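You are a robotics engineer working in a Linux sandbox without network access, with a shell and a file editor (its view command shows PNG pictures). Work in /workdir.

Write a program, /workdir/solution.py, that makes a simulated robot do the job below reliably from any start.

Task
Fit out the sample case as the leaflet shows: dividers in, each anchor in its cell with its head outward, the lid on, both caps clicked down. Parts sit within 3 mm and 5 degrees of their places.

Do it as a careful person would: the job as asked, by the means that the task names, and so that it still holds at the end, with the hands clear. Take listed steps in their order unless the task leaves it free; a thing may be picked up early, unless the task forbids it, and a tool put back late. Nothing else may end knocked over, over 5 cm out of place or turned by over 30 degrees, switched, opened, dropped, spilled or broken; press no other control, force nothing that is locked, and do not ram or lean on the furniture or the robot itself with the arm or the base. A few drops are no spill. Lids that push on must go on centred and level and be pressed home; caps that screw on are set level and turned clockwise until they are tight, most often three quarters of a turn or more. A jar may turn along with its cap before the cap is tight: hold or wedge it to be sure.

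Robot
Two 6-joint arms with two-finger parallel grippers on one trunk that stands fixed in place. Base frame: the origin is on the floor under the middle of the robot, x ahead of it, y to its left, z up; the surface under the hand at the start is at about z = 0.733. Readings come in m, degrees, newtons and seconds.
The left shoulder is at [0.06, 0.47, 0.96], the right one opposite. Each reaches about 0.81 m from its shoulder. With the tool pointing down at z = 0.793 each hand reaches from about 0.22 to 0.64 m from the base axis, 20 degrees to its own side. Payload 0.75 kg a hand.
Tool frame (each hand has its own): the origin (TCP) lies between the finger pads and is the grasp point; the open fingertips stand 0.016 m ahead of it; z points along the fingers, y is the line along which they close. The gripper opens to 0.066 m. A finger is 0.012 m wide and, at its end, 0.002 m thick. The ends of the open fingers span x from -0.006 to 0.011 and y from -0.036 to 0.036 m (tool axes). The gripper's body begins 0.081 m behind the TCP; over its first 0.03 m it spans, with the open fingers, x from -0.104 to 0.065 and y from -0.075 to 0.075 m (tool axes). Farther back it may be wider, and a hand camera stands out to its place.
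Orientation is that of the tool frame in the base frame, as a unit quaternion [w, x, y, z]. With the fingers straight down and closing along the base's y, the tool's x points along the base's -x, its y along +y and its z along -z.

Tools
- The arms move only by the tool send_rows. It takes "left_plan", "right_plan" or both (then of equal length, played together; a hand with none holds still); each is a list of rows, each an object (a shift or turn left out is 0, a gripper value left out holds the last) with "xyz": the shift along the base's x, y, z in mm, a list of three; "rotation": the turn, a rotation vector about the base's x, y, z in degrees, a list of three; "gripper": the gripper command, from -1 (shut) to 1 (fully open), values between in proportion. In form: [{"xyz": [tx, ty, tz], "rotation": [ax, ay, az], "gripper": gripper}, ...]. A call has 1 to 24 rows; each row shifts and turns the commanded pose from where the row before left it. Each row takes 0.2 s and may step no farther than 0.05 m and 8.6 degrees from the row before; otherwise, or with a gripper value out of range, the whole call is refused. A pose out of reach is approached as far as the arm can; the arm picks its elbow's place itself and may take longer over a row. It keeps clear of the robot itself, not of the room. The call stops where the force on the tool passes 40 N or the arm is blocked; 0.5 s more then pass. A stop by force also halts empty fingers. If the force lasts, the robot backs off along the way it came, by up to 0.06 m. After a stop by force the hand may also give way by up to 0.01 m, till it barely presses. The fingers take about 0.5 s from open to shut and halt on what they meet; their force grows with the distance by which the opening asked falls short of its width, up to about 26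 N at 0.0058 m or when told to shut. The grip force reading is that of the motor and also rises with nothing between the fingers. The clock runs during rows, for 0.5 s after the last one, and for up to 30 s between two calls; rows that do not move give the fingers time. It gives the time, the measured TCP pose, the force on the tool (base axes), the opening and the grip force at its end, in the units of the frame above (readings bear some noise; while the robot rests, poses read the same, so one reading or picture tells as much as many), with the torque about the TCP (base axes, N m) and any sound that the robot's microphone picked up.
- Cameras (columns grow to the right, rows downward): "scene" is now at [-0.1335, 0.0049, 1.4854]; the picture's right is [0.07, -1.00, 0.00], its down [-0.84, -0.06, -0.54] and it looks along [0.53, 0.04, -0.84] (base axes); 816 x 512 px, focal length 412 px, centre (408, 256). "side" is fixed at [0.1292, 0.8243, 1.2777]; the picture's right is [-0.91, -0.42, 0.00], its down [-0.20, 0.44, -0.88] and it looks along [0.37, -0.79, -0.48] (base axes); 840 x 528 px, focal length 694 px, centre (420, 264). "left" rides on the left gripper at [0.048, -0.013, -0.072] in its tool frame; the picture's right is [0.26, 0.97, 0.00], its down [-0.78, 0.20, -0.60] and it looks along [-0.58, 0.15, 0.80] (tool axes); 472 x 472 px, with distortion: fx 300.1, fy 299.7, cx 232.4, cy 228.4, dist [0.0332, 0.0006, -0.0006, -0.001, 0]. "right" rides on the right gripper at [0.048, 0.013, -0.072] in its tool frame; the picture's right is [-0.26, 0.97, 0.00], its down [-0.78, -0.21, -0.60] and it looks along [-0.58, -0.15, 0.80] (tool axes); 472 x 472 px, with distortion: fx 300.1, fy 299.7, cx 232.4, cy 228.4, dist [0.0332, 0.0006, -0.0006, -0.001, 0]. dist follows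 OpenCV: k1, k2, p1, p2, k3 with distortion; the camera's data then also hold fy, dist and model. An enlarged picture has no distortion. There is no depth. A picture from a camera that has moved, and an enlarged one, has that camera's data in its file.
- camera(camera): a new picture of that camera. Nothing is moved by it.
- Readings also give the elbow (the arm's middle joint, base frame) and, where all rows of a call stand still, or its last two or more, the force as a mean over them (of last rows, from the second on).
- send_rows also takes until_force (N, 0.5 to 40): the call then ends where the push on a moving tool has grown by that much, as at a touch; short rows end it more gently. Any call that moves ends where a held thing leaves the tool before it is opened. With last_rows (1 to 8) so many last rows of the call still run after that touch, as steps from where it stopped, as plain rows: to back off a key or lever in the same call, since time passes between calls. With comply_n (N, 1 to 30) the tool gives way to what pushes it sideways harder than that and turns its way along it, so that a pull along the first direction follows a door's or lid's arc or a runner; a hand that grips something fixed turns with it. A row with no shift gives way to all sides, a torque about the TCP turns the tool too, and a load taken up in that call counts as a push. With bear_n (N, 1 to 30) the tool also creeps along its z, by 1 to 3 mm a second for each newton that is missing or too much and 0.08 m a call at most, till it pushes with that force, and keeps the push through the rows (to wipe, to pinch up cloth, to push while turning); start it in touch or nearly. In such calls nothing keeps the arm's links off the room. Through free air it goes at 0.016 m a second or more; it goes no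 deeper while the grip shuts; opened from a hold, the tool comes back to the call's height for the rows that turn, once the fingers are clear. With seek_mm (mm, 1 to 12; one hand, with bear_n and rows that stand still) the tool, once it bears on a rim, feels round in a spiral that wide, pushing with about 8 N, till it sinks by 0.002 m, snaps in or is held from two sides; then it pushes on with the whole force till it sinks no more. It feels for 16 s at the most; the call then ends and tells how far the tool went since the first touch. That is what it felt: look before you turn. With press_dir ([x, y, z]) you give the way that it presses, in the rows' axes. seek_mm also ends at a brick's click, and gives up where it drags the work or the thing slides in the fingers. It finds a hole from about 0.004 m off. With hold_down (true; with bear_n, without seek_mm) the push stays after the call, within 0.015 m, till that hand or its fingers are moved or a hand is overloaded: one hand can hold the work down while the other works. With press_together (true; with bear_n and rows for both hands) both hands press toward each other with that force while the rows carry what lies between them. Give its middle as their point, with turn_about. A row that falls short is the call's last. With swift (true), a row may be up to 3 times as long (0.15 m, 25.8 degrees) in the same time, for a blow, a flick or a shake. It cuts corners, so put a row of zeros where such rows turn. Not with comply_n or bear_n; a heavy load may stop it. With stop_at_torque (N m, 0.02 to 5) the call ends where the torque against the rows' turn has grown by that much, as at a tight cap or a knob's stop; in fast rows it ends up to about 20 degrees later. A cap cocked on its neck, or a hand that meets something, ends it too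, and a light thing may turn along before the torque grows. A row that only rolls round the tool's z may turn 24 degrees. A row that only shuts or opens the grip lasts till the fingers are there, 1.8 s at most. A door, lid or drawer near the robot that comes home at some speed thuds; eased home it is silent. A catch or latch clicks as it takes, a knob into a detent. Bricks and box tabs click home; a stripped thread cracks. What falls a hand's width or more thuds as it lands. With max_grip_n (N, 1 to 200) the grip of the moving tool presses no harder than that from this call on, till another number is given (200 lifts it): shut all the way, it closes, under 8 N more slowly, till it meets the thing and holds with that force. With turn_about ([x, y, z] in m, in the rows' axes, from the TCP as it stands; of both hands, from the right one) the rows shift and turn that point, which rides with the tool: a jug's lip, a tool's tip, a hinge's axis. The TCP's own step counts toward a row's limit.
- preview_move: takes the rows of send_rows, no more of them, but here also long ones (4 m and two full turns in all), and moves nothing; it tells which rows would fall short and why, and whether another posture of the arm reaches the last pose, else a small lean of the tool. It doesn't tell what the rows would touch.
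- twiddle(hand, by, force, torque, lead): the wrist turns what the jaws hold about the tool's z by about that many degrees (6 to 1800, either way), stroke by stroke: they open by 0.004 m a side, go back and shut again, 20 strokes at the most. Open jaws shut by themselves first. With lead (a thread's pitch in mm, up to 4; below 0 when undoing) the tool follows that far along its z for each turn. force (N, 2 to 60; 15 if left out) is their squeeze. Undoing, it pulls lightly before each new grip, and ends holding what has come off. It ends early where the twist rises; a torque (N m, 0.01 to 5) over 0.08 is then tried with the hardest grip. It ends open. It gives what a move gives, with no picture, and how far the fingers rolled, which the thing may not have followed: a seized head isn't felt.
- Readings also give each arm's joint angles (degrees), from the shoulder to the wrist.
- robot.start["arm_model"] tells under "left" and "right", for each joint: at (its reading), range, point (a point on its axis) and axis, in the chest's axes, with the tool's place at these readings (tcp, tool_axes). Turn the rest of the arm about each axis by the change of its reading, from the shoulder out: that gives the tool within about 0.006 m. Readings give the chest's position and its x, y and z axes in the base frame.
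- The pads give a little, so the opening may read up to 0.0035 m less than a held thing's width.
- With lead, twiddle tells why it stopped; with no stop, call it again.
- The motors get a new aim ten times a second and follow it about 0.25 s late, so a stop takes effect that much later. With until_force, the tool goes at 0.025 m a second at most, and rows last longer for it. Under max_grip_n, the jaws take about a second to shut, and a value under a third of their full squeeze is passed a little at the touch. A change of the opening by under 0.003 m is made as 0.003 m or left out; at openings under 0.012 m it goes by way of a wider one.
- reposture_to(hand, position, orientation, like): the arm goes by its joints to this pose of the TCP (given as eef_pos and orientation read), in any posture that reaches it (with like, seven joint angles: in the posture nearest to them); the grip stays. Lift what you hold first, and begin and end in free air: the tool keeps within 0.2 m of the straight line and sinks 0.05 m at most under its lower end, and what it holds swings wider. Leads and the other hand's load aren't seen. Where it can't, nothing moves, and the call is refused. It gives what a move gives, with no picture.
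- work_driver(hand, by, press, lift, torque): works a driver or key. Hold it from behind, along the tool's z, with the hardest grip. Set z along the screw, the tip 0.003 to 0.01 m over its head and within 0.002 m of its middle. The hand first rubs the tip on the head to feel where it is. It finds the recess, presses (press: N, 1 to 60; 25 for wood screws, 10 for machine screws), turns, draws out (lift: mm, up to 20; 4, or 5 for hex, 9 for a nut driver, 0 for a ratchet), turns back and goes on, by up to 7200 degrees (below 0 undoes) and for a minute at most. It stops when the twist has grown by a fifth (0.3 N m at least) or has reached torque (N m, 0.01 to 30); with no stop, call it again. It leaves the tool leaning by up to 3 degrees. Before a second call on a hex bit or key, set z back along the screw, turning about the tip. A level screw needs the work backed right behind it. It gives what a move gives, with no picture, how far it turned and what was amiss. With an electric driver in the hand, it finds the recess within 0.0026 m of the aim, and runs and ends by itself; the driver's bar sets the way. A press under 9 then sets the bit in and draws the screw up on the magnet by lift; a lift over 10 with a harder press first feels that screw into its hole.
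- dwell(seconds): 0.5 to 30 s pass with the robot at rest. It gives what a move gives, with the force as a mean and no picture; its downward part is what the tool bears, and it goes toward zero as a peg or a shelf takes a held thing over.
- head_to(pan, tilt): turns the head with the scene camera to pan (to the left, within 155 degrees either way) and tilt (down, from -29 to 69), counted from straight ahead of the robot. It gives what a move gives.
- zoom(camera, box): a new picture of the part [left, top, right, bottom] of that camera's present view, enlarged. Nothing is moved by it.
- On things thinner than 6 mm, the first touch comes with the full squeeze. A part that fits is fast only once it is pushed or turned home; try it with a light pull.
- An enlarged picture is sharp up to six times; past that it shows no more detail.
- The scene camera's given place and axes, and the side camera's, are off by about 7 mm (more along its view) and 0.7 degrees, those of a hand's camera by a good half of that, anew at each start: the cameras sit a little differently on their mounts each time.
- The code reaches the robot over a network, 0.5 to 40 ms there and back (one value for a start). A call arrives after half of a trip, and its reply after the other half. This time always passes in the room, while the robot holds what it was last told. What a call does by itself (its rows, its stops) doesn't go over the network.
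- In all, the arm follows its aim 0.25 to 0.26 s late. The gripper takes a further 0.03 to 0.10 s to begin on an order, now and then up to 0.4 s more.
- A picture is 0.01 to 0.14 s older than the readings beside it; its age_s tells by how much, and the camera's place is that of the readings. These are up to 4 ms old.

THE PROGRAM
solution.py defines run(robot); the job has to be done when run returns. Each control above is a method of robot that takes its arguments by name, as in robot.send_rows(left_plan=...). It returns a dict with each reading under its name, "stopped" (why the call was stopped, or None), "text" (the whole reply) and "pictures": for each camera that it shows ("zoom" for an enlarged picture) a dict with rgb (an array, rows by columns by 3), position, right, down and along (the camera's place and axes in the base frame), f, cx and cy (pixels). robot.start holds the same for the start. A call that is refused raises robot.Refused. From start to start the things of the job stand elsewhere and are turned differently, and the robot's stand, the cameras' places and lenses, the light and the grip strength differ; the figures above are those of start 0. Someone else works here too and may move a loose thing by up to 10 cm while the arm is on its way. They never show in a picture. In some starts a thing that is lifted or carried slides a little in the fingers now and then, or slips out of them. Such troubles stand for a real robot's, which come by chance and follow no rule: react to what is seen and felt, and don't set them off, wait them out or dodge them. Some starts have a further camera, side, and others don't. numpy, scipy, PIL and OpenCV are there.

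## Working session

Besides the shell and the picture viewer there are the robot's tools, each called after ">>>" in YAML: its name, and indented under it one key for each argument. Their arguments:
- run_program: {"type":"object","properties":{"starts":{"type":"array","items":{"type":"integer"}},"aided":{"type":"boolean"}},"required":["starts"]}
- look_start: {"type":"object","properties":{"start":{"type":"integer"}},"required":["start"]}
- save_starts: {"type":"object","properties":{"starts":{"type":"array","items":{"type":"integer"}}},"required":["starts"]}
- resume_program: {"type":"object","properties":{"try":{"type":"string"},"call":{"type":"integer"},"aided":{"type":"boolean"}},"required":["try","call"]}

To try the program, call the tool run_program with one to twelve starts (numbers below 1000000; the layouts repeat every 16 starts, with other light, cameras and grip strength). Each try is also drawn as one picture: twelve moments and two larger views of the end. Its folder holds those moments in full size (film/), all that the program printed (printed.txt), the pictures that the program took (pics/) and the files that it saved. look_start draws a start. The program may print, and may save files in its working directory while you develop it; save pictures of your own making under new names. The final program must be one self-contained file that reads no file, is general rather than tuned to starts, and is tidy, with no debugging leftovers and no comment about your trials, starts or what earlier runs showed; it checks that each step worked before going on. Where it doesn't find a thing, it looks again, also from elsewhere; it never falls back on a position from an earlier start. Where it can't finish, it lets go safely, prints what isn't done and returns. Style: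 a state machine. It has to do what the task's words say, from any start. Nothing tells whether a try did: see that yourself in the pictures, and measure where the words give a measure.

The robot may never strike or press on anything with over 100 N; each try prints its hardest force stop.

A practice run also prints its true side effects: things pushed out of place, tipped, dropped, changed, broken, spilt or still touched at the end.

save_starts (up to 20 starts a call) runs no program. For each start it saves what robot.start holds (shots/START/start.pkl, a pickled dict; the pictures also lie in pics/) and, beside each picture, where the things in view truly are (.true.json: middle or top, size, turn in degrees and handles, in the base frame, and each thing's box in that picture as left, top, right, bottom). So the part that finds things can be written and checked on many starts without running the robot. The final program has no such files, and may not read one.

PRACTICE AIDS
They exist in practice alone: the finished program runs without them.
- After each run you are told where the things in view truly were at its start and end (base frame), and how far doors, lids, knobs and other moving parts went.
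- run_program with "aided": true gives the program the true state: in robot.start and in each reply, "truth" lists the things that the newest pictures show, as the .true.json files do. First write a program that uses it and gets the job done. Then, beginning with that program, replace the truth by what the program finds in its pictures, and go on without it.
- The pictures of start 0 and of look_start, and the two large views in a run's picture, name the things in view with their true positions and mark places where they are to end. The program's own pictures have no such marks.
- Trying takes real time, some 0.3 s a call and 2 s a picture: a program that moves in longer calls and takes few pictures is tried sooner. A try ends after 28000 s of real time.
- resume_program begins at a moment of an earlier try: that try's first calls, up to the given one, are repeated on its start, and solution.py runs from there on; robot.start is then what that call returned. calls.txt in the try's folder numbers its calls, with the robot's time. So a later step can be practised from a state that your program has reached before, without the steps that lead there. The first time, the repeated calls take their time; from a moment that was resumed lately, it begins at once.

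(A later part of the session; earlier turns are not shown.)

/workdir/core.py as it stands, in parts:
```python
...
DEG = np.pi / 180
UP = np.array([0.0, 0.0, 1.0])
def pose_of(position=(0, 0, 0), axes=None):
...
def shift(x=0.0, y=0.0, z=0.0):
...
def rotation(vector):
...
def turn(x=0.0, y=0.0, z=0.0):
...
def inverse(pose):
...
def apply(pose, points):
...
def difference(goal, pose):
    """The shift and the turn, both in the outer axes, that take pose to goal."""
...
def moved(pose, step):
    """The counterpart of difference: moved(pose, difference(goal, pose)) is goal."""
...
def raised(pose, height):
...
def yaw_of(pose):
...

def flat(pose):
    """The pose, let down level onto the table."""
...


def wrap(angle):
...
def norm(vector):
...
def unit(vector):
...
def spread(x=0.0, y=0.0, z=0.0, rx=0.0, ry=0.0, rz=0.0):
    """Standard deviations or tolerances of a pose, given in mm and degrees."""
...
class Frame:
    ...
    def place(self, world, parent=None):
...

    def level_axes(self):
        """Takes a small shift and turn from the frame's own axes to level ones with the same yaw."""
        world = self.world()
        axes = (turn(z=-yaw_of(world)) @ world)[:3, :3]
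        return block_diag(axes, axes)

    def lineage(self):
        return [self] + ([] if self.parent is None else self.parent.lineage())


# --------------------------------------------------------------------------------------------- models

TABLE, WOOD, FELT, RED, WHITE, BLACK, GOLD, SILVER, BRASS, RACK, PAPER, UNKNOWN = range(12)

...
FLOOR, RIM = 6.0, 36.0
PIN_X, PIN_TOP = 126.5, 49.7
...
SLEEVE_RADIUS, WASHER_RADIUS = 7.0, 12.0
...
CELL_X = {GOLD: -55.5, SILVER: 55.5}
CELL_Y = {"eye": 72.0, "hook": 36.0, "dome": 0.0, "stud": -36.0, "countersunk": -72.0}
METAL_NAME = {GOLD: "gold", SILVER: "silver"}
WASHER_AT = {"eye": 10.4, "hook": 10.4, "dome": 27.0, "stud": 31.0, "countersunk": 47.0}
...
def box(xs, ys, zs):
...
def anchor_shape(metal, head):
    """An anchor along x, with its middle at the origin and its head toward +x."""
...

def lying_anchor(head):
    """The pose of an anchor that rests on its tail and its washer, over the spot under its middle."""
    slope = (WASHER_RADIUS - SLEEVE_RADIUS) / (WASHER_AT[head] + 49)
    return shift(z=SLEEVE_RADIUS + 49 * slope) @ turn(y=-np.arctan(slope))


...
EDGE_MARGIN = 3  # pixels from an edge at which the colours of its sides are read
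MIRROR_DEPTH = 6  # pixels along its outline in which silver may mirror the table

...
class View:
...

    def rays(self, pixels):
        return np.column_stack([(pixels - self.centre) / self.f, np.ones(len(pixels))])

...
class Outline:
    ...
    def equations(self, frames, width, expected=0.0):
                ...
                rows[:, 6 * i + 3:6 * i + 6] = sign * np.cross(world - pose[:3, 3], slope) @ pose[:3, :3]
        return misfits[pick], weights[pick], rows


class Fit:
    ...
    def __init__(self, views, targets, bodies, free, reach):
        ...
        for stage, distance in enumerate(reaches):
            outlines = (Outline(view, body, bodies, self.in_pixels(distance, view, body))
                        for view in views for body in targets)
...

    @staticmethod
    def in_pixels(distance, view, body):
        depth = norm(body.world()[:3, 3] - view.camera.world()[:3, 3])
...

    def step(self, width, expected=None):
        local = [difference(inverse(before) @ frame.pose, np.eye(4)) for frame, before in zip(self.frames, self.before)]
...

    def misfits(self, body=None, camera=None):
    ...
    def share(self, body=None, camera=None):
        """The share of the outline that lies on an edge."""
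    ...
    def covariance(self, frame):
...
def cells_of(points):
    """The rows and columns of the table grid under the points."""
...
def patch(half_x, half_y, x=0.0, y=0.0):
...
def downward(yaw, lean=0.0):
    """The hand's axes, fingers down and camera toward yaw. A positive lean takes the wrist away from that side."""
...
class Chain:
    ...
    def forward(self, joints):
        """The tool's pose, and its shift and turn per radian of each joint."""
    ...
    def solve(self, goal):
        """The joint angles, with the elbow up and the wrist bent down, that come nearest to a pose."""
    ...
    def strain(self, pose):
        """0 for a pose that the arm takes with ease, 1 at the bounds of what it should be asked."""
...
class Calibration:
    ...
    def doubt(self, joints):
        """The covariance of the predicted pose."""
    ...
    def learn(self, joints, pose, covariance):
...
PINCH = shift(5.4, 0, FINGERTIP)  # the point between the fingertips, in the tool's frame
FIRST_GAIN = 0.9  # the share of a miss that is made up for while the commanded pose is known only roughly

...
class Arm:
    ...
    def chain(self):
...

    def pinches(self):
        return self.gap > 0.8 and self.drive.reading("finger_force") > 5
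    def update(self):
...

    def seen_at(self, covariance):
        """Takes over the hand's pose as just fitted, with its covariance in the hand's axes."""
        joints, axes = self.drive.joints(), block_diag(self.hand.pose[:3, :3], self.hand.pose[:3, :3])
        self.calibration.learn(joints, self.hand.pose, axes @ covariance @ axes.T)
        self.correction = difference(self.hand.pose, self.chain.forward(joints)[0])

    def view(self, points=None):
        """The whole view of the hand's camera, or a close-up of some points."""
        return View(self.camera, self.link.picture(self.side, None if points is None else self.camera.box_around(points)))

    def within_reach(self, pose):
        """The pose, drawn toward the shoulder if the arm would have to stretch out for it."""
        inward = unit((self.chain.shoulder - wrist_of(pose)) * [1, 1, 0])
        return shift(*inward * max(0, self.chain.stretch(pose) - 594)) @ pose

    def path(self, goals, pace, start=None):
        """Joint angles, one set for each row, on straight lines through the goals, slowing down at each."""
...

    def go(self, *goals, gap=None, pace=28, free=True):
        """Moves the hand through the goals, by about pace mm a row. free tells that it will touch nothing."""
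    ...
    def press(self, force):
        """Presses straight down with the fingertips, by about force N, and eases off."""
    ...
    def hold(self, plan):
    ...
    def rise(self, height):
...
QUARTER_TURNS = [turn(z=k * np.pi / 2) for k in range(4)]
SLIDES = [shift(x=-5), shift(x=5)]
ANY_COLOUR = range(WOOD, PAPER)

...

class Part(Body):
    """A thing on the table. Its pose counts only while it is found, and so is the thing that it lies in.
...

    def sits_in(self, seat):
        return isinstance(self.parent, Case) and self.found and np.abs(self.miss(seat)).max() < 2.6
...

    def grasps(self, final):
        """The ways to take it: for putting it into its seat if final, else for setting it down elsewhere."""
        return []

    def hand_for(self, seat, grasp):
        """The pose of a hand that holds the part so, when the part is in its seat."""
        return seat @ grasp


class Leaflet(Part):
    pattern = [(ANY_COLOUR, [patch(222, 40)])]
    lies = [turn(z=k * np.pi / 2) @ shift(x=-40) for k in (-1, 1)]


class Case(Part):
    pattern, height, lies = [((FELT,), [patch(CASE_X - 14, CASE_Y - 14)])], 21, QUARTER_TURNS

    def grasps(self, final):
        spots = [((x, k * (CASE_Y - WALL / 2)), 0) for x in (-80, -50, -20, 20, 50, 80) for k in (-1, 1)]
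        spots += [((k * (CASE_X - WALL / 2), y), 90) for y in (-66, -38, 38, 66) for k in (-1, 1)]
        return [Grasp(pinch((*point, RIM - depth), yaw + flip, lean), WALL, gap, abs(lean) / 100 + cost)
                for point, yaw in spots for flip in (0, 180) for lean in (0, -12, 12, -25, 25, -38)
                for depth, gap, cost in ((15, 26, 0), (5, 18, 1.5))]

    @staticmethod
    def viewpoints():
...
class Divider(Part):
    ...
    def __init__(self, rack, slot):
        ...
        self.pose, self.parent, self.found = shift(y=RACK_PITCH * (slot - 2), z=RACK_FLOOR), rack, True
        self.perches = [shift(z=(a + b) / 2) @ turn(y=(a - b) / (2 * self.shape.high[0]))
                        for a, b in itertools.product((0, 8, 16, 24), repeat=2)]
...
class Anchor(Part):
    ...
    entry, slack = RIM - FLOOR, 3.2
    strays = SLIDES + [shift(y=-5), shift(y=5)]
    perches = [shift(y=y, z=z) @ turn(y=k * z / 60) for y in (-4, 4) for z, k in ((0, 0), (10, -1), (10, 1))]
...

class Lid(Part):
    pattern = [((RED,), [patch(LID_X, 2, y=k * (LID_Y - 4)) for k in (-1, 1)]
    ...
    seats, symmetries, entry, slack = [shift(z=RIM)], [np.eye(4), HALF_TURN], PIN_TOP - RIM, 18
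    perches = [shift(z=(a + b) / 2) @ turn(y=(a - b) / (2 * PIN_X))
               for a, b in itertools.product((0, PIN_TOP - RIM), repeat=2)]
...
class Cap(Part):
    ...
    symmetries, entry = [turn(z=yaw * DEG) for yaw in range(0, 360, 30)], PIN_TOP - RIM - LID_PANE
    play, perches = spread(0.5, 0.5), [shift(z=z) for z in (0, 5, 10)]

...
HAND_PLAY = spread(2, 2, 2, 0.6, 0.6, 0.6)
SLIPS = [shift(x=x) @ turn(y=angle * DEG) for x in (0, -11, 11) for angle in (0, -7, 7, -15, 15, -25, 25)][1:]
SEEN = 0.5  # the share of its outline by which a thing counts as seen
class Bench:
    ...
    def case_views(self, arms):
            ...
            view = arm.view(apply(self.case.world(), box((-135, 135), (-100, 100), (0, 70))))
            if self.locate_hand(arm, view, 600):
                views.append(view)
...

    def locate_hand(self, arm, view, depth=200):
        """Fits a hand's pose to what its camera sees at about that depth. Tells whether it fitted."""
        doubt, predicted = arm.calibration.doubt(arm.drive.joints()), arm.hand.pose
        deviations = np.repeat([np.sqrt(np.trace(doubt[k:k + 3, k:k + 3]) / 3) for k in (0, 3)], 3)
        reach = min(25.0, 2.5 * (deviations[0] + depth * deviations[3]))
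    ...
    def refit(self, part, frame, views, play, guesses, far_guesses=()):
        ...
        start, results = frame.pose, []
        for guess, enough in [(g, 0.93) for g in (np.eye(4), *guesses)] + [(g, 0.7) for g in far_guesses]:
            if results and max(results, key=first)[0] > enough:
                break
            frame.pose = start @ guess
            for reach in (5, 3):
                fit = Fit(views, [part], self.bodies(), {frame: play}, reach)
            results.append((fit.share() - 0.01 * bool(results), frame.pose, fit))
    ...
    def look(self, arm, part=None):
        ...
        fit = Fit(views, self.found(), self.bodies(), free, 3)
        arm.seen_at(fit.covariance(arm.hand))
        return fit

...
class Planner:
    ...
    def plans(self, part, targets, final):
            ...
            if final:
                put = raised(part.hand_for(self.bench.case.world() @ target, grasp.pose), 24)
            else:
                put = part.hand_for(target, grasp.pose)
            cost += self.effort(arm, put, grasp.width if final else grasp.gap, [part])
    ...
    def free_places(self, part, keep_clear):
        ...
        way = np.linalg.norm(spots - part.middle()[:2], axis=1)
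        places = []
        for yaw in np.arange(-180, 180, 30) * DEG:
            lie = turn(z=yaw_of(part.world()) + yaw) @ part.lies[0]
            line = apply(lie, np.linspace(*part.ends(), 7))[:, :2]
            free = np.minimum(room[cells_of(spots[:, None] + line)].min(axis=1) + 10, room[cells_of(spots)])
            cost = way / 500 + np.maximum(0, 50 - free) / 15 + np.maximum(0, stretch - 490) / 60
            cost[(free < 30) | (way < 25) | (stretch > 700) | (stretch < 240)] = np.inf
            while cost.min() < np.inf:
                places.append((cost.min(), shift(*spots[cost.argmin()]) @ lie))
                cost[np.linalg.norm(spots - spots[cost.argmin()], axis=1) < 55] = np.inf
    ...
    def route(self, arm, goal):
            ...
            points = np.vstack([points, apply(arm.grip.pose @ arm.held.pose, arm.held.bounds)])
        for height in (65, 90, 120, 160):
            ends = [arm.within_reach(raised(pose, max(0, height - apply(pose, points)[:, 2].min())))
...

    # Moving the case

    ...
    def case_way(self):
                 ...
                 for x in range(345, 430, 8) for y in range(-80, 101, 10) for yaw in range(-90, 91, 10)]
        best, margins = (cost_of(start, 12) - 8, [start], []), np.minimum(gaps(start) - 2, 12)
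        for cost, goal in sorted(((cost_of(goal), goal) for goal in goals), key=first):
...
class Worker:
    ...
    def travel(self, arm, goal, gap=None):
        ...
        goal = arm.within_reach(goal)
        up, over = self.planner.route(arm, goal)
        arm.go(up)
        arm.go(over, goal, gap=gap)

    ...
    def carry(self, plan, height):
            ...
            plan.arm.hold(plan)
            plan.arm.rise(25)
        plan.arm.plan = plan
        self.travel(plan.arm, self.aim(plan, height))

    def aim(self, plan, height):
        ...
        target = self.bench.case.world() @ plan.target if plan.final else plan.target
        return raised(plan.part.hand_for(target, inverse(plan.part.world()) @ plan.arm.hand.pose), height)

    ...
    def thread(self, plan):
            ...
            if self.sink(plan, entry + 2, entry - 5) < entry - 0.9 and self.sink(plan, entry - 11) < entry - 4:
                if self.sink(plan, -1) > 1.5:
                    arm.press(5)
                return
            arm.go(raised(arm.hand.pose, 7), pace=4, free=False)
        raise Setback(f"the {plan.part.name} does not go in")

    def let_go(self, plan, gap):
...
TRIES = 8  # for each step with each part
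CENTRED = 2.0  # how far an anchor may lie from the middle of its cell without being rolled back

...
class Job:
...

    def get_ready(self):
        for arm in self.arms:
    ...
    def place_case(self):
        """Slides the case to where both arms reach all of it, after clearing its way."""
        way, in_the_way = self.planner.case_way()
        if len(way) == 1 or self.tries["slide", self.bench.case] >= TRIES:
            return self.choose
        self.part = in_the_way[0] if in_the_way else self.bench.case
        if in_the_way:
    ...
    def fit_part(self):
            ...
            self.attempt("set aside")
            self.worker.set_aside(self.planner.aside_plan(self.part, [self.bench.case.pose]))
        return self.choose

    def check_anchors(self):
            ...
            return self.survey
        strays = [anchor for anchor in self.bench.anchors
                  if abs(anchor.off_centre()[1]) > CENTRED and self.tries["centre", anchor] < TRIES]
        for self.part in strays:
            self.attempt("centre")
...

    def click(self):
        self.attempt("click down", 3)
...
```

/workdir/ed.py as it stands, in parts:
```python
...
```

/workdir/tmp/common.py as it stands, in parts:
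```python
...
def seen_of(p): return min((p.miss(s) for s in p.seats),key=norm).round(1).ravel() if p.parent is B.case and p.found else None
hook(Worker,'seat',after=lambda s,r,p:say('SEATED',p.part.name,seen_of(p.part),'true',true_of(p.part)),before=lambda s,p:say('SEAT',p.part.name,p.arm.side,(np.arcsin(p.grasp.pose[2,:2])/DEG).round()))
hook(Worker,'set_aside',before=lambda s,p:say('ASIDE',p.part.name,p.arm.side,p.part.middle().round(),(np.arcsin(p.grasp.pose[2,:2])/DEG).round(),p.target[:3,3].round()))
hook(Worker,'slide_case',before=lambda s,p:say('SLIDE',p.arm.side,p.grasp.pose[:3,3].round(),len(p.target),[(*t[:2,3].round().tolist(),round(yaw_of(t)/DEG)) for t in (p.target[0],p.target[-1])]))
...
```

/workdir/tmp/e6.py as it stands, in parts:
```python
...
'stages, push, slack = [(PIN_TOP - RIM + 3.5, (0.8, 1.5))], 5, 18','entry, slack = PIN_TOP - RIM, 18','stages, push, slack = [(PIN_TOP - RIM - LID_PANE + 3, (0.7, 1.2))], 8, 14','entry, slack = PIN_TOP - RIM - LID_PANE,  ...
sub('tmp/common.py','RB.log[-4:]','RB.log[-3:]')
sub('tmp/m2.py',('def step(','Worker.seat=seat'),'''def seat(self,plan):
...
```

```bash
cd /workdir && cat > tmp/e1.py <<'E'
from ed import sub
sub('10','''def flat(pose):''','''def roll_of(pose):
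    return np.arctan2(pose[2, 1], pose[2, 2])


def flat(pose):''',
('    def level_axes','    def lineage'),'''    def level_axes(self):
        """Takes a small shift and turn in the frame's own axes to a step, as nudge takes it."""
        world = self.world()
        axes = (turn(z=-yaw_of(world)) @ world)[:3, :3]
        return block_diag(axes, np.linalg.inv(np.column_stack([[1, 0, 0], axes[1], axes[2]])))

    def nudge(self, step):
        """Shifts the frame ahead, to its left and straight up, and changes its roll, pitch and yaw."""
        world = self.world()
        level = turn(z=yaw_of(world))[:3, :3]
        self.place(moved(world, np.r_[level @ step[:3], level @ [0, *step[4:]]]) @ turn(x=step[3]), self.parent)

''')
sub('70','SLIDES = [shift(x=-5), shift(x=5)]','SLIDES = [spread(x=-5), spread(x=5)]',
('def pinch','class Part'),'''def pinch(point, yaw, lean=0, depth=3.0):
    """The hand's pose with its fingertips a little past a point, leaning about the line along which it closes.

    The angles are in degrees.
    """
    return shift(*point) @ downward(yaw * DEG, lean * DEG) @ shift(z=depth) @ inverse(PINCH)


def perches_on(heights, half_length):
    """The steps that lift each end of a part by one of the heights."""
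    return [spread(z=(a + b) / 2, ry=(a - b) / (2 * half_length) / DEG) for a in heights for b in heights]


''',
'''    def hand_for(self, seat, grasp):
        """The pose of a hand that holds the part so, when the part is in its seat."""
        return seat @ grasp''','''    def hand_for(self, target, grasp, final):
        """The pose of a hand that holds the part so, when the part is at its target."""
        return target @ grasp''',
('        self.perches = [shift(z=(a + b)','    def grasps'),'''        self.perches = perches_on((0, 8, 16, 24, 30), self.shape.high[0])

''',
('    strays = SLIDES + [shift(y=-5)','    def sits_in'),'''    perches = [spread(y=y, z=z, ry=k * z) for y in (-4, 4) for z, k in ((0, 0), (10, -1), (10, 1))]

    # The rolls, in degrees, in which it is sought. It is set aside with the first and seated with the last:
    # a hook that lies flat would roll away at the least jolt, so it gets its heavy side turned down.
    ROLLS = {"eye": (0, -60, 60, 0), "hook": (-50, 0, -180, -125, -75)}

    def __init__(self, metal, head):
        super().__init__(f"{METAL_NAME[metal]} {head} anchor", anchor_shape(metal, head))
        self.metal, self.pattern = metal, [((metal,), [patch(46, 4.5)])]
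        self.round, rolls = head not in self.ROLLS, self.ROLLS.get(head, [0])
        self.play = spread(0.5, 0.5, rx=0 if self.round else 1, rz=0.5)
        self.strays = SLIDES + [spread(y=y, rx=0 if self.round else -5 * y) for y in (-5, 5)]
        self.waist = min(0, WASHER_AT[head] - 21)  # where it is best taken
        self.shank = WASHER_AT[head] - 16 - self.waist  # how much nearer to the head it can be taken
        self.lies = [side @ lying_anchor(head, roll) for roll in dict.fromkeys(rolls) for side in (np.eye(4), HALF_TURN)]
        outward = turn(z=np.pi * (CELL_X[metal] < 0))
        self.seats = [shift(CELL_X[metal], CELL_Y[head], FLOOR) @ outward @ lying_anchor(head, rolls[-1])]

''',
('''    def grasps(self, final):
        if final:''','class Lid'),'''    def grasps(self, final):
        """The hand may be tilted about the anchor's axis: to get at it, or to roll it on the way."""
        roll = roll_of(self.world())
        to_roll = 0 if self.round else wrap(roll_of((self.seats if final else self.lies)[0]) - roll) / DEG
        if final:
            ways = [0], CELL_LEANS, (0, -15, 15, -28, 28) if self.round else [-to_roll] * (abs(to_roll) < 38)
        else:
            ways = (0, -20, self.shank), range(-54, 37, 6), range(-45, 46, 5)
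        return [Grasp(turn(x=tilt * DEG - roll) @ pinch((self.waist + x, 0, 0), yaw, lean, 3.5 - abs(tilt) / 30),
                      2 * SLEEVE_RADIUS, 30 - abs(tilt) / 4,
                      abs(lean) / 100 + max(abs(tilt), abs(tilt + to_roll)) / 30 + abs(x) / 60)
                for yaw, x, lean, tilt in itertools.product((0, 180), *ways)]

    def touches(self):
        """The ways to put the fingertips on top of it."""
        upright = turn(x=-roll_of(self.world()))
        return [Grasp(upright @ pinch((self.waist, 0, SLEEVE_RADIUS + 5 * np.sin(abs(lean) * DEG)), yaw, lean, 0),
                      0, 3.5, abs(lean) / 40) for yaw in (0, 180) for lean in CELL_LEANS]

    def hand_for(self, target, grasp, final):
        """Where its roll is of less concern, it is rolled so that the hand has no tilt."""
        return target @ turn(x=np.arctan2(-grasp[1, 2], -grasp[2, 2]) if final or self.round else 0) @ grasp


''',
('    perches = [shift(z=(a + b) / 2) @ turn(y=(a - b) / (2 * PIN_X))','    def grasps'),'''    perches = perches_on((0, PIN_TOP - RIM), PIN_X)

''',
'[shift(z=z) for z in (0, 5, 10)]','[spread(z=z) for z in (0, 5, 10)]',
'ANY_COLOUR =','CELL_LEANS = (0, -9, 9, -17, 17, -24, 24, -32)  # degrees by which a hand may lean along a cell\nANY_COLOUR =')
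sub('20','def lying_anchor(head):','def lying_anchor(head, roll):','over the spot under its middle."""','over the spot under its middle. roll: degrees."""','@ turn(y=-np.arctan(slope))','@ turn(y=-np.arctan(slope)) @ turn(x=roll * DEG)')
sub('80','SLIPS = [shift(x=x) @ turn(y=angle * DEG) for','SLIPS = [spread(x=x, ry=angle) for',
'for g in (np.eye(4), *guesses)]','for g in (spread(), *guesses)]',
'            frame.pose = start @ guess\n','            frame.pose = start\n            frame.nudge(guess)\n',
'if self.locate_hand(arm, view, 600):','if self.locate_hand(arm, view, 600) or self.locate_hand(arm, view, 600, lost=True):',
'def locate_hand(self, arm, view, depth=200):','def locate_hand(self, arm, view, depth=200, lost=False):',
'        doubt, predicted = arm.calibration.doubt(arm.drive.joints()), arm.hand.pose\n','        doubt, predicted = arm.calibration.doubt(arm.drive.joints()) + lost * np.diag(3 * HAND_PLAY) ** 2, arm.hand.pose\n',
'''        arm.seen_at(fit.covariance(arm.hand))
''','''        for each in self.arms:
            if each.hand in free:
                each.seen_at(fit.covariance(each.hand) if fit.share(camera=each.camera) > 0.4 else None)
''')
sub('60',('    def seen_at','    def view'),'''    def seen_at(self, covariance):
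        """Takes over the hand's pose as just fitted, as far as the joints' readings allow.

        With a covariance, in the hand's axes, the pose is trusted enough to learn from it.
        """
        joints, axes = self.drive.joints(), block_diag(self.hand.pose[:3, :3], self.hand.pose[:3, :3])
        if covariance is not None:
            self.calibration.learn(joints, self.hand.pose, axes @ covariance @ axes.T)
        miss, grip = difference(self.hand.pose, self.chain.forward(joints)[0]), self.grip.world()
        self.correction = miss / max(1, np.abs(miss / MAX_CORRECTION).max())
        self.update()
        self.grip.place(grip, self.hand)

''','FIRST_GAIN = 0.9 ','MAX_CORRECTION = spread(2.5, 2.5, 2.5, 0.8, 0.8, 0.8)  # how far a hand may be from where its calibration puts it\nFIRST_GAIN = 0.9 ')
sub('85','self.bench.case.world() @ target, grasp.pose), 24)','self.bench.case.world() @ target, grasp.pose, final), 24)','part.hand_for(target, grasp.pose)','part.hand_for(target, grasp.pose, final)',
'''        places = []
''','''        places, (length, width) = [], part.shape.high[:2] - [0, 10]
        footprint = box(np.linspace(-length, length, 7), np.linspace(-width, width, 7), [0])
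''',
'''            lie = turn(z=yaw_of(part.world()) + yaw) @ part.lies[0]
            line = apply(lie, np.linspace(*part.ends(), 7))[:, :2]
            free = np.minimum(room[cells_of(spots[:, None] + line)].min(axis=1) + 10, room[cells_of(spots)])
''','''            heading = turn(z=yaw_of(part.world()) + yaw)
            covered = spots[:, None] + apply(heading, footprint)[:, :2]
            free = np.minimum(room[cells_of(covered)].min(axis=1) + 10, room[cells_of(spots)])
''','shift(*spots[cost.argmin()]) @ lie))','shift(*spots[cost.argmin()]) @ heading @ part.lies[0]))',
('        for height in (65, 90','    # Moving the case'),'''        routes = []
        for height in (65, 90, 120, 160, 210):
            up, over = (arm.within_reach(raised(pose, max(0, height - apply(pose, points)[:, 2].min())))
                        for pose in (start, goal))
            across = [*arm.level_stops(up, over), over] if arm.held else [over]
            poses = [arm.chain.forward(joints)[0] for joints in arm.path(across, 40, up)]
            routes.append((self.clearance(np.vstack([apply(pose, points) for pose in poses])), [up, *across]))
            if routes[-1][0] > 14:
                break
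        return max(routes, key=first)[1]

''')
sub('60','    def go(self, *goals','''    def level_stops(self, start, end, depth=2):
        """Waypoints between two poses, with which a leaning hand does not tip its load as it turns."""
        axes = self.chain.forward((self.chain.solve(start) + self.chain.solve(end)) / 2)[0][:3, :3]
        tip = np.cross(axes @ unit(start[2, :3] + end[2, :3]), UP)
        middle = self.within_reach(pose_of((start + end)[:3, 3] / 2, rotation(unit(tip) * np.arcsin(norm(tip))) @ axes))
        if not depth or norm(tip) < 0.1 or self.chain.strain(middle) > 1.5:
            return []
        return [*self.level_stops(start, middle, depth - 1), middle, *self.level_stops(middle, end, depth - 1)]

    def go(self, *goals''')
sub('88','''        up, over = self.planner.route(arm, goal)
        arm.go(up)
        arm.go(over, goal, gap=gap)''','''        up, *across = self.planner.route(arm, goal)
        arm.go(up)
        arm.go(*across, goal, gap=gap)''',
'@ plan.arm.hand.pose), height)','@ plan.arm.hand.pose, plan.final), height)',
'''                if self.sink(plan, -1) > 1.5:
                    arm.press(5)
                return
''','''                if self.sink(plan, -1) > 1.5:
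                    arm.press(5)
                    self.bench.look(arm, plan.part)
                if self.miss(plan)[:, 2].max() < 6:
                    return
''',
'''                break
        arm.rise(25)
        self.bench.look(arm, anchor)''','''                break
        arm.go(raised(arm.hand.pose, 4), pace=0.3, free=False)
        arm.rise(21)
        self.bench.look(arm, anchor)''')
E
./py tmp/e1.py && cat tmp/looks1.txt; cat build.sh; cat tmp/t19.py
```

```text
#!/bin/bash
cd /workdir; cat src/[0-9]*.py > core.py
if [ "$1" = dev ]; then shift; cat core.py dev.py "$@" > solution.py; elif [ "$1" = final ]; then cp core.py solution.py; fi
import sys,time; sys.path.insert(0,'.')
from core import *; from mock import Mock; from multiprocessing import Pool
np.set_printoptions(precision=0,suppress=True)
def lean(P): return '%d/%d'%(np.arcsin(P[2,0])/DEG,np.arcsin(P[2,1])/DEG)
def T(f,*a):
    try: return f(*a)
    except Setback: return None
def job(n):
    m=Mock(n); link=Link(m); b=m.b; b.arms=[Arm(link,s) for s in ('left','right')]; b.table=m.table; b.platform=m.extra[0]; p=Planner(b); t=time.time(); o=[]
    def aside(part,way,seats=None):
        if seats is None:
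            seats=part.seats
            if isinstance(part,Cap): k=1 if part.middle()[1]>=max(c.middle()[1] for c in b.caps) else -1; seats=[max(seats,key=lambda s:k*(way[-1]@s)[1,3])]
        pl=T(p.aside_plan,part,way)
        if not pl: o.append('NO-ASIDE %s %s'%(part.name,part.middle())); return
        H=part.world()@pl.grasp.pose; o.append('aside[%s %s %s %.1f>%s]'%(part.name[:9],part.middle()[:2],lean(H),pl.arm.chain.strain(H),pl.target[:2,3]) if len(way)==1 else '+'); part.place(pl.target); return True
    for k in range(3):
        way,bl=p.case_way()
        if len(way)==1: break
        o.append('case %s %d -> %s %d str %d'%(way[0][:2,3],yaw_of(way[0])/DEG,way[-1][:2,3],yaw_of(way[-1])/DEG,p.case_stretch(way[-1])))
        for x in bl: aside(x,way)
        pl=T(p.case_plan,way)
        if not pl: o.append('NO CASE PLAN'); break
        o.append('%s %s %s %d;'%(pl.arm.side,pl.grasp.pose[:2,3],lean(pl.grasp.pose),len(pl.target))); b.case.pose=pl.target[-1]
    o.append('%.0fs\n   '%(time.time()-t)); used=[]
    for x in b.dividers+b.anchors+[b.lid]+b.caps:
        seats=[s for s in x.seats if not any(norm(s[:3,3]-u)<1 for u in used)]; pl=p.seat_plan(x)
        for _ in range(3):
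          if not pl and isinstance(x,(Anchor,Cap,Lid)) and aside(x,[b.case.pose],seats): pl=p.seat_plan(x)
        if not pl: o.append('FAIL '+x.name); continue
        H=x.world()@pl.grasp.pose; s1,s2=10*pl.arm.chain.strain(H),10*pl.arm.chain.strain(x.hand_for(b.case.pose@pl.target,pl.grasp.pose)); o+=['%s:%s(%d,%d)'%(x.name[:9],lean(H),s1,s2)]*int(max(s1,s2)>8 or H[2,2]>-.85); x.pose,x.parent=pl.target,b.case; used.append(pl.target[:3,3])
    return '%d '%n+' '.join(o)+' %.0fs'%(time.time()-t)
for r in Pool(2).map(job,eval(sys.argv[1])): print(r.replace('.]',']').replace('. ',' '))
```

```bash
cd /workdir && sleep 560; cat tmp/looks1.txt
```

```text
B 218 fail 0 dh rms [0.36 0.42 0.41 0.22 0.24 0.08] >2.5mm 1 >1deg 0 held [0.44 0.53 0.45] [0 0 0] free [0.47 0.7  1.94] [0 0 3] share 0.894 0.854 241s
     [('start3', 368, 'cross divi', [-3.3, -0.9, -2.5]), ('start9', 108, 'second cap', [-1.6, -1.6, 0.6]), ('start4', 251, 'cross divi', [-0.0, 1.6, 0.6]), ('start7', 202, 'case', [-0.8, 1.4, 0.1])]
D0.2 218 fail 1 dh rms [0.27 0.39 0.35 0.16 0.18 0.07] >2.5mm 0 >1deg 0 held [0.4  0.54 0.39] [0 0 0] free [0.47 0.69 0.63] [0 0 1] share 0.893 0.857 232s
     [('start9', 108, 'second cap', [-1.7, -1.7, -0.2]), ('start3', 148, 'case', [-0.2, -0.3, 1.4]), ('start7', 202, 'case', [-0.8, 1.0, 0.2]), ('start4', 393, 'long divid', [0.4, 0.4, -1.2])]
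```

```bash
cd /workdir && sleep 330; cat tmp/looks1.txt
```

```text
B 218 fail 0 dh rms [0.36 0.42 0.41 0.22 0.24 0.08] >2.5mm 1 >1deg 0 held [0.44 0.53 0.45] [0 0 0] free [0.47 0.7  1.94] [0 0 3] share 0.894 0.854 241s
     [('start3', 368, 'cross divi', [-3.3, -0.9, -2.5]), ('start9', 108, 'second cap', [-1.6, -1.6, 0.6]), ('start4', 251, 'cross divi', [-0.0, 1.6, 0.6]), ('start7', 202, 'case', [-0.8, 1.4, 0.1])]
D0.2 218 fail 1 dh rms [0.27 0.39 0.35 0.16 0.18 0.07] >2.5mm 0 >1deg 0 held [0.4  0.54 0.39] [0 0 0] free [0.47 0.69 0.63] [0 0 1] share 0.893 0.857 232s
     [('start9', 108, 'second cap', [-1.7, -1.7, -0.2]), ('start3', 148, 'case', [-0.2, -0.3, 1.4]), ('start7', 202, 'case', [-0.8, 1.0, 0.2]), ('start4', 393, 'long divid', [0.4, 0.4, -1.2])]
C0.2 218 fail 1 dh rms [0.27 0.39 0.34 0.16 0.18 0.07] >2.5mm 0 >1deg 0 held [0.39 0.54 0.39] [0 0 0] free [0.47 0.7  0.63] [0 0 1] share 0.893 0.858 276s
     [('start9', 108, 'second cap', [-1.7, -1.7, -0.2]), ('start3', 148, 'case', [-0.2, -0.3, 1.4]), ('start7', 202, 'case', [-0.8, 1.1, 0.2]), ('start4', 393, 'long divid', [0.4, 0.4, -1.2])]
```

```bash
cd /workdir && cat > tmp/e1.py <<'E'
from ed import sub
sub('30','''        return misfits[pick], weights[pick], rows
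''','''        return misfits[pick], weights[pick] / (EDGE_DOUBT[0] ** 2 + (EDGE_DOUBT[1] * view.scale_at(self.body)) ** 2), rows
''','MIRROR_DEPTH = 6','EDGE_DOUBT = 2.2, 1.1  # in pixels and in mm, for a point whose neighbours share its errors\nMIRROR_DEPTH = 6',
('    @staticmethod\n    def in_pixels','    def step'),'',
'self.in_pixels(distance, view, body))','np.clip(distance * view.scale_at(body), 4, 70))',
'    def rays(self, pixels):','''    def scale_at(self, body):
        """About how many pixels a mm of a body takes up."""
        return self.f / max(norm(body.world()[:3, 3] - self.camera.world()[:3, 3]), 90)

    def rays(self, pixels):''')
sub('tmp/t19.py','pl.grasp.pose)); o+=','pl.grasp.pose,True)); o+=')
E
./py tmp/e1.py && ./build.sh && cat > tmp/t34.py <<'E'
from replay import *
import replay
R=Replay('runs/024_start3')
class RB: log=[0]
replay.RB=RB
for i in (251,256,260,264,268,276,371):
    b=R.at(i)
    for a in b.arms: a.correction=np.zeros(6); a.update()
    if i>251 and R.arm.held: R.arm.grip.pose=g
    try: f=b.look(R.arm,R.part)
    except Setback as e: print(e); continue
    g=R.arm.grip.pose; p=R.part
    print(i,R.arm.side,apply(inverse(b.case.world())@p.world(),p.ends()).round(1).ravel(),[round(f.share(p,c),2) for c in (b.arms[0].camera,b.camera,b.arms[1].camera)])
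overlay(f,'x')
R=Replay('runs/024_start4'); b=R.at(1395); P=Planner(b)
R.at(1386); a=b.arms[1]; R.look(1386); pl=P.seat_plan(b.lid); a.hold(pl)
goal=raised(b.case.world()@pl.target@pl.grasp.pose,26); r=P.route(a,goal); print([x[:3,3].round() for x in r])
print([round(np.arccos((a.chain.forward(j)[0]@inverse(pl.grasp.pose))[2,2])/DEG) for j in a.path(r,28)])
print(len(P.free_places(b.lid,[])), P.aside_plan(b.lid,[b.case.pose]).target[:2,3])
E
./py tmp/t34.py; mv o0000x.jpg tmp/
```

```text
251 right [  0.4 -91.5  47.5   0.4  90.5  46.4] [0.95, 1.0, 0.99]
256 right [  0.3 -94.3  48.6  -0.6  87.3  35.9] [0.93, 1.0, 0.93]
260 right [  2.  -94.6  37.9   2.   86.9  25.6] [0.96, 1.0, 0.91]
264 right [  1.1 -94.   36.2   0.1  87.3  19.9] [0.95, 1.0, 0.92]
268 right [ -1.  -93.6  36.3  -0.4  85.9   6. ] [0.98, 1.0, 0.9]
276 right [ -2.3 -93.4  36.8   2.1  85.6   4.6] [0.97, 0.94, 0.87]
371 left [ 13.7 -94.1  23.3  -7.4  86.6  28.2] [0.47, 0.54, 0.0]
[array([ 705., -378.,  111.]), array([ 586., -303.,  111.]), array([ 471., -226.,  111.]), array([ 428., -104.,  112.]), array([386.,  18., 112.])]
[0, 1, 0, 0, 0, 0, 1, 2, 3, 5, 5, 5, 5, 4, 2, 1, 0, 0, 0, 1, 2, 3, 4, 5, 4, 3, 2, 1, 0, 0, 0, 1, 2, 3, 4, 4, 4, 3, 2, 1, 0, 0, 0, 1, 2, 3, 4, 4, 4, 4, 4, 3, 2, 1, 0, 0]
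180 [ 640. -420.]
```

```bash
cd /workdir && cat > tmp/e1.py <<'E'
from ed import sub
sub('90','''        if len(way) == 1 or self.tries["slide", self.bench.case] >= TRIES:
            return self.choose
''','''        if len(way) == 1:
            return self.choose
''','''        way, in_the_way = self.planner.case_way()
''','''        if self.tries["slide", self.bench.case] >= TRIES or all(anchor.seated() for anchor in self.bench.anchors):
            return self.choose
        way, in_the_way = self.planner.case_way()
''',
'''[self.bench.case.pose]))
        return self.choose
''','''[self.bench.case.pose]))
        return self.check_lid if self.part is self.bench.lid and self.part.seated() else self.choose
''',
('        strays = [anchor for','        for self.part in strays'),'''        strays = self.strays(CENTRED)
''',
'''    def get_ready(self):''','''    def strays(self, limit):
        """The anchors that have rolled farther than that from their places, and are worth another try."""
        return [anchor for anchor in self.bench.anchors
                if anchor.seated() and abs(anchor.off_centre()[1]) > limit and self.tries["centre", anchor] < TRIES]

    def get_ready(self):''',
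'''    def click(self):''','''    def check_lid(self):
        """Takes the lid off again if putting it on has set an anchor rolling."""
        self.worker.inspect()
        if self.strays(TOLERANCE) and self.part.known() and self.tries["take off", self.part] < 2:
            self.attempt("take off")
            self.worker.set_aside(self.planner.aside_plan(self.part, [self.bench.case.pose]))
        return self.choose

    def click(self):''',
'CENTRED = 2.0','TOLERANCE = 3.0  # how far a part may end from its place\nCENTRED = 2.0')
sub('85','best, margins = (cost_of(start, 12) - 8, [start], []), np.minimum(gaps(start) - 2, 12)','''inertia = 8 if len(bench.group(bench.case)) == 1 else 20
        best, margins = (cost_of(start, 12) - inertia, [start], []), np.minimum(gaps(start) - 2, 12)''')
sub('tmp/common.py',"'true',true_of(p.part)),before","'true',true_of(p.part),'roll %.0f'%(roll_of(p.part.world())/DEG)),before",
"(np.arcsin(p.grasp.pose[2,:2])/DEG).round()))","(np.arcsin((p.part.world()@p.grasp.pose)[2,:2])/DEG).round(),'roll %.0f'%(roll_of(p.part.world())/DEG)))",
"(np.arcsin(p.grasp.pose[2,:2])/DEG).round(),p.target[:3,3].round()))","(np.arcsin((p.part.world()@p.grasp.pose)[2,:2])/DEG).round(),p.target[:3,3].round(),'roll %.0f'%(roll_of(p.part.world())/DEG)),after=lambda s,r,p:say('LAID',p.part.name,(difference(inverse(p.target)@p.part.world(),np.eye(4))/U).round(1)))")
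E
./py tmp/e1.py && ./build.sh && timeout 570 ./py tmp/t19.py "range(16)" | cut -c1-600
```

```text
multiprocessing.pool.RemoteTraceback: 
"""
Traceback (most recent call last):
  File "/workdir/tmp/t19.py", line 9, in job
    m=Mock(n); link=Link(m); b=m.b; b.arms=[Arm(link,s) for s in ('left','right')]; b.table=m.table; b.platform=m.extra[0]; p=Planner(b); t=time.time(); o=[]
  File "/workdir/mock.py", line 9, in __init__
    log,P=data.load(f'/workdir/runs/00{7+n//8}_start{n}'); s.full=P[0]['pic']; B,s.z0=viz.truth_bodies(P[0]['truth']); s.cam=cam; s.t=0; s.on_move=None
                                                                                      ~~~~~~~~~~~~~~~~^^^^^^^^^^^^^^^
  File "/workdir/viz.py", line 23, in truth_bodies
    m,h,_=n.split(); B.append(C.Body(n,C.anchor_shape(C.GOLD if m=='gold' else C.SILVER,h),P@C.lying_anchor(h)))
                                                                                             ~~~~~~~~~~~~~~^^^
TypeError: lying_anchor() missing 1 required positional argument: 'roll'
"""

The above exception was the direct cause of the following exception:

Traceback (most recent call last):
  File "/workdir/tmp/t19.py", line 33, in <module>
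    for r in Pool(2).map(job,eval(sys.argv[1])): print(r.replace('.]',']').replace('. ',' '))
             ~~~~~~~~~~~^^^^^^^^^^^^^^^^^^^^^^^
TypeError: lying_anchor() missing 1 required positional argument: 'roll'
```

```bash
cd /workdir && sed -i 's/lying_anchor(h)/lying_anchor(h,0)/' viz.py mock.py && timeout 570 ./py tmp/t19.py "range(16)" | sed -E 's/[a-z ]+ ?[a-z]*:-?[0-9]+\/0\([0-9]+,[0-9]+\)//g' | cut -c1-420
```

```text
multiprocessing.pool.RemoteTraceback: 
"""
Traceback (most recent call last):
  File "/workdir/tmp/t19.py", line 21, in job
    for x in bl: aside(x,way)
                 ~~~~~^^^^^^^
  File "/workdir/tmp/t19.py", line 14, in aside
    pl=T(p.aside_plan,part,way)
  File "/workdir/tmp/t19.py", line 6, in T
    try: return f(*a)
                ~^^^^
  File "/workdir/core.py", line 1789, in aside_plan
    if self.seat_plan(part, seats):
       ~~~~~~~~~~~~~~^^^^^^^^^^^^^
  File "/workdir/core.py", line 1731, in seat_plan
    return next(self.plans(part, [(0, seat @ symmetry) for seat in seats for symmetry in part.symmetries], True), None)
  File "/workdir/core.py", line 1704, in plans
    picks = self.picks(part, part.grasps(final), 100 if final else 16)
                             ~~~~~~~~~~~^^^^^^^
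  File "/workdir/core.py", line 1301, in grasps
    ways = [0], CELL_LEANS, (0, -15, 15, -28, 28) if self.round else [-to_roll] * (abs(to_roll) < 38)
                                                                     ~~~~~~~~~~~^~~~~~~~~~~~~~~~~~~~~
TypeError: can't multiply sequence by non-int of type 'numpy.bool'
"""

The above exception was the direct cause of the following exception:

Traceback (most recent call last):
  File "/workdir/tmp/t19.py", line 33, in <module>
    for r in Pool(2).map(job,eval(sys.argv[1])): print(r.replace('.]',']').replace('. ',' '))
             ~~~~~~~~~~~^^^^^^^^^^^^^^^^^^^^^^^
TypeError: can't multiply sequence by non-int of type 'numpy.bool'
```

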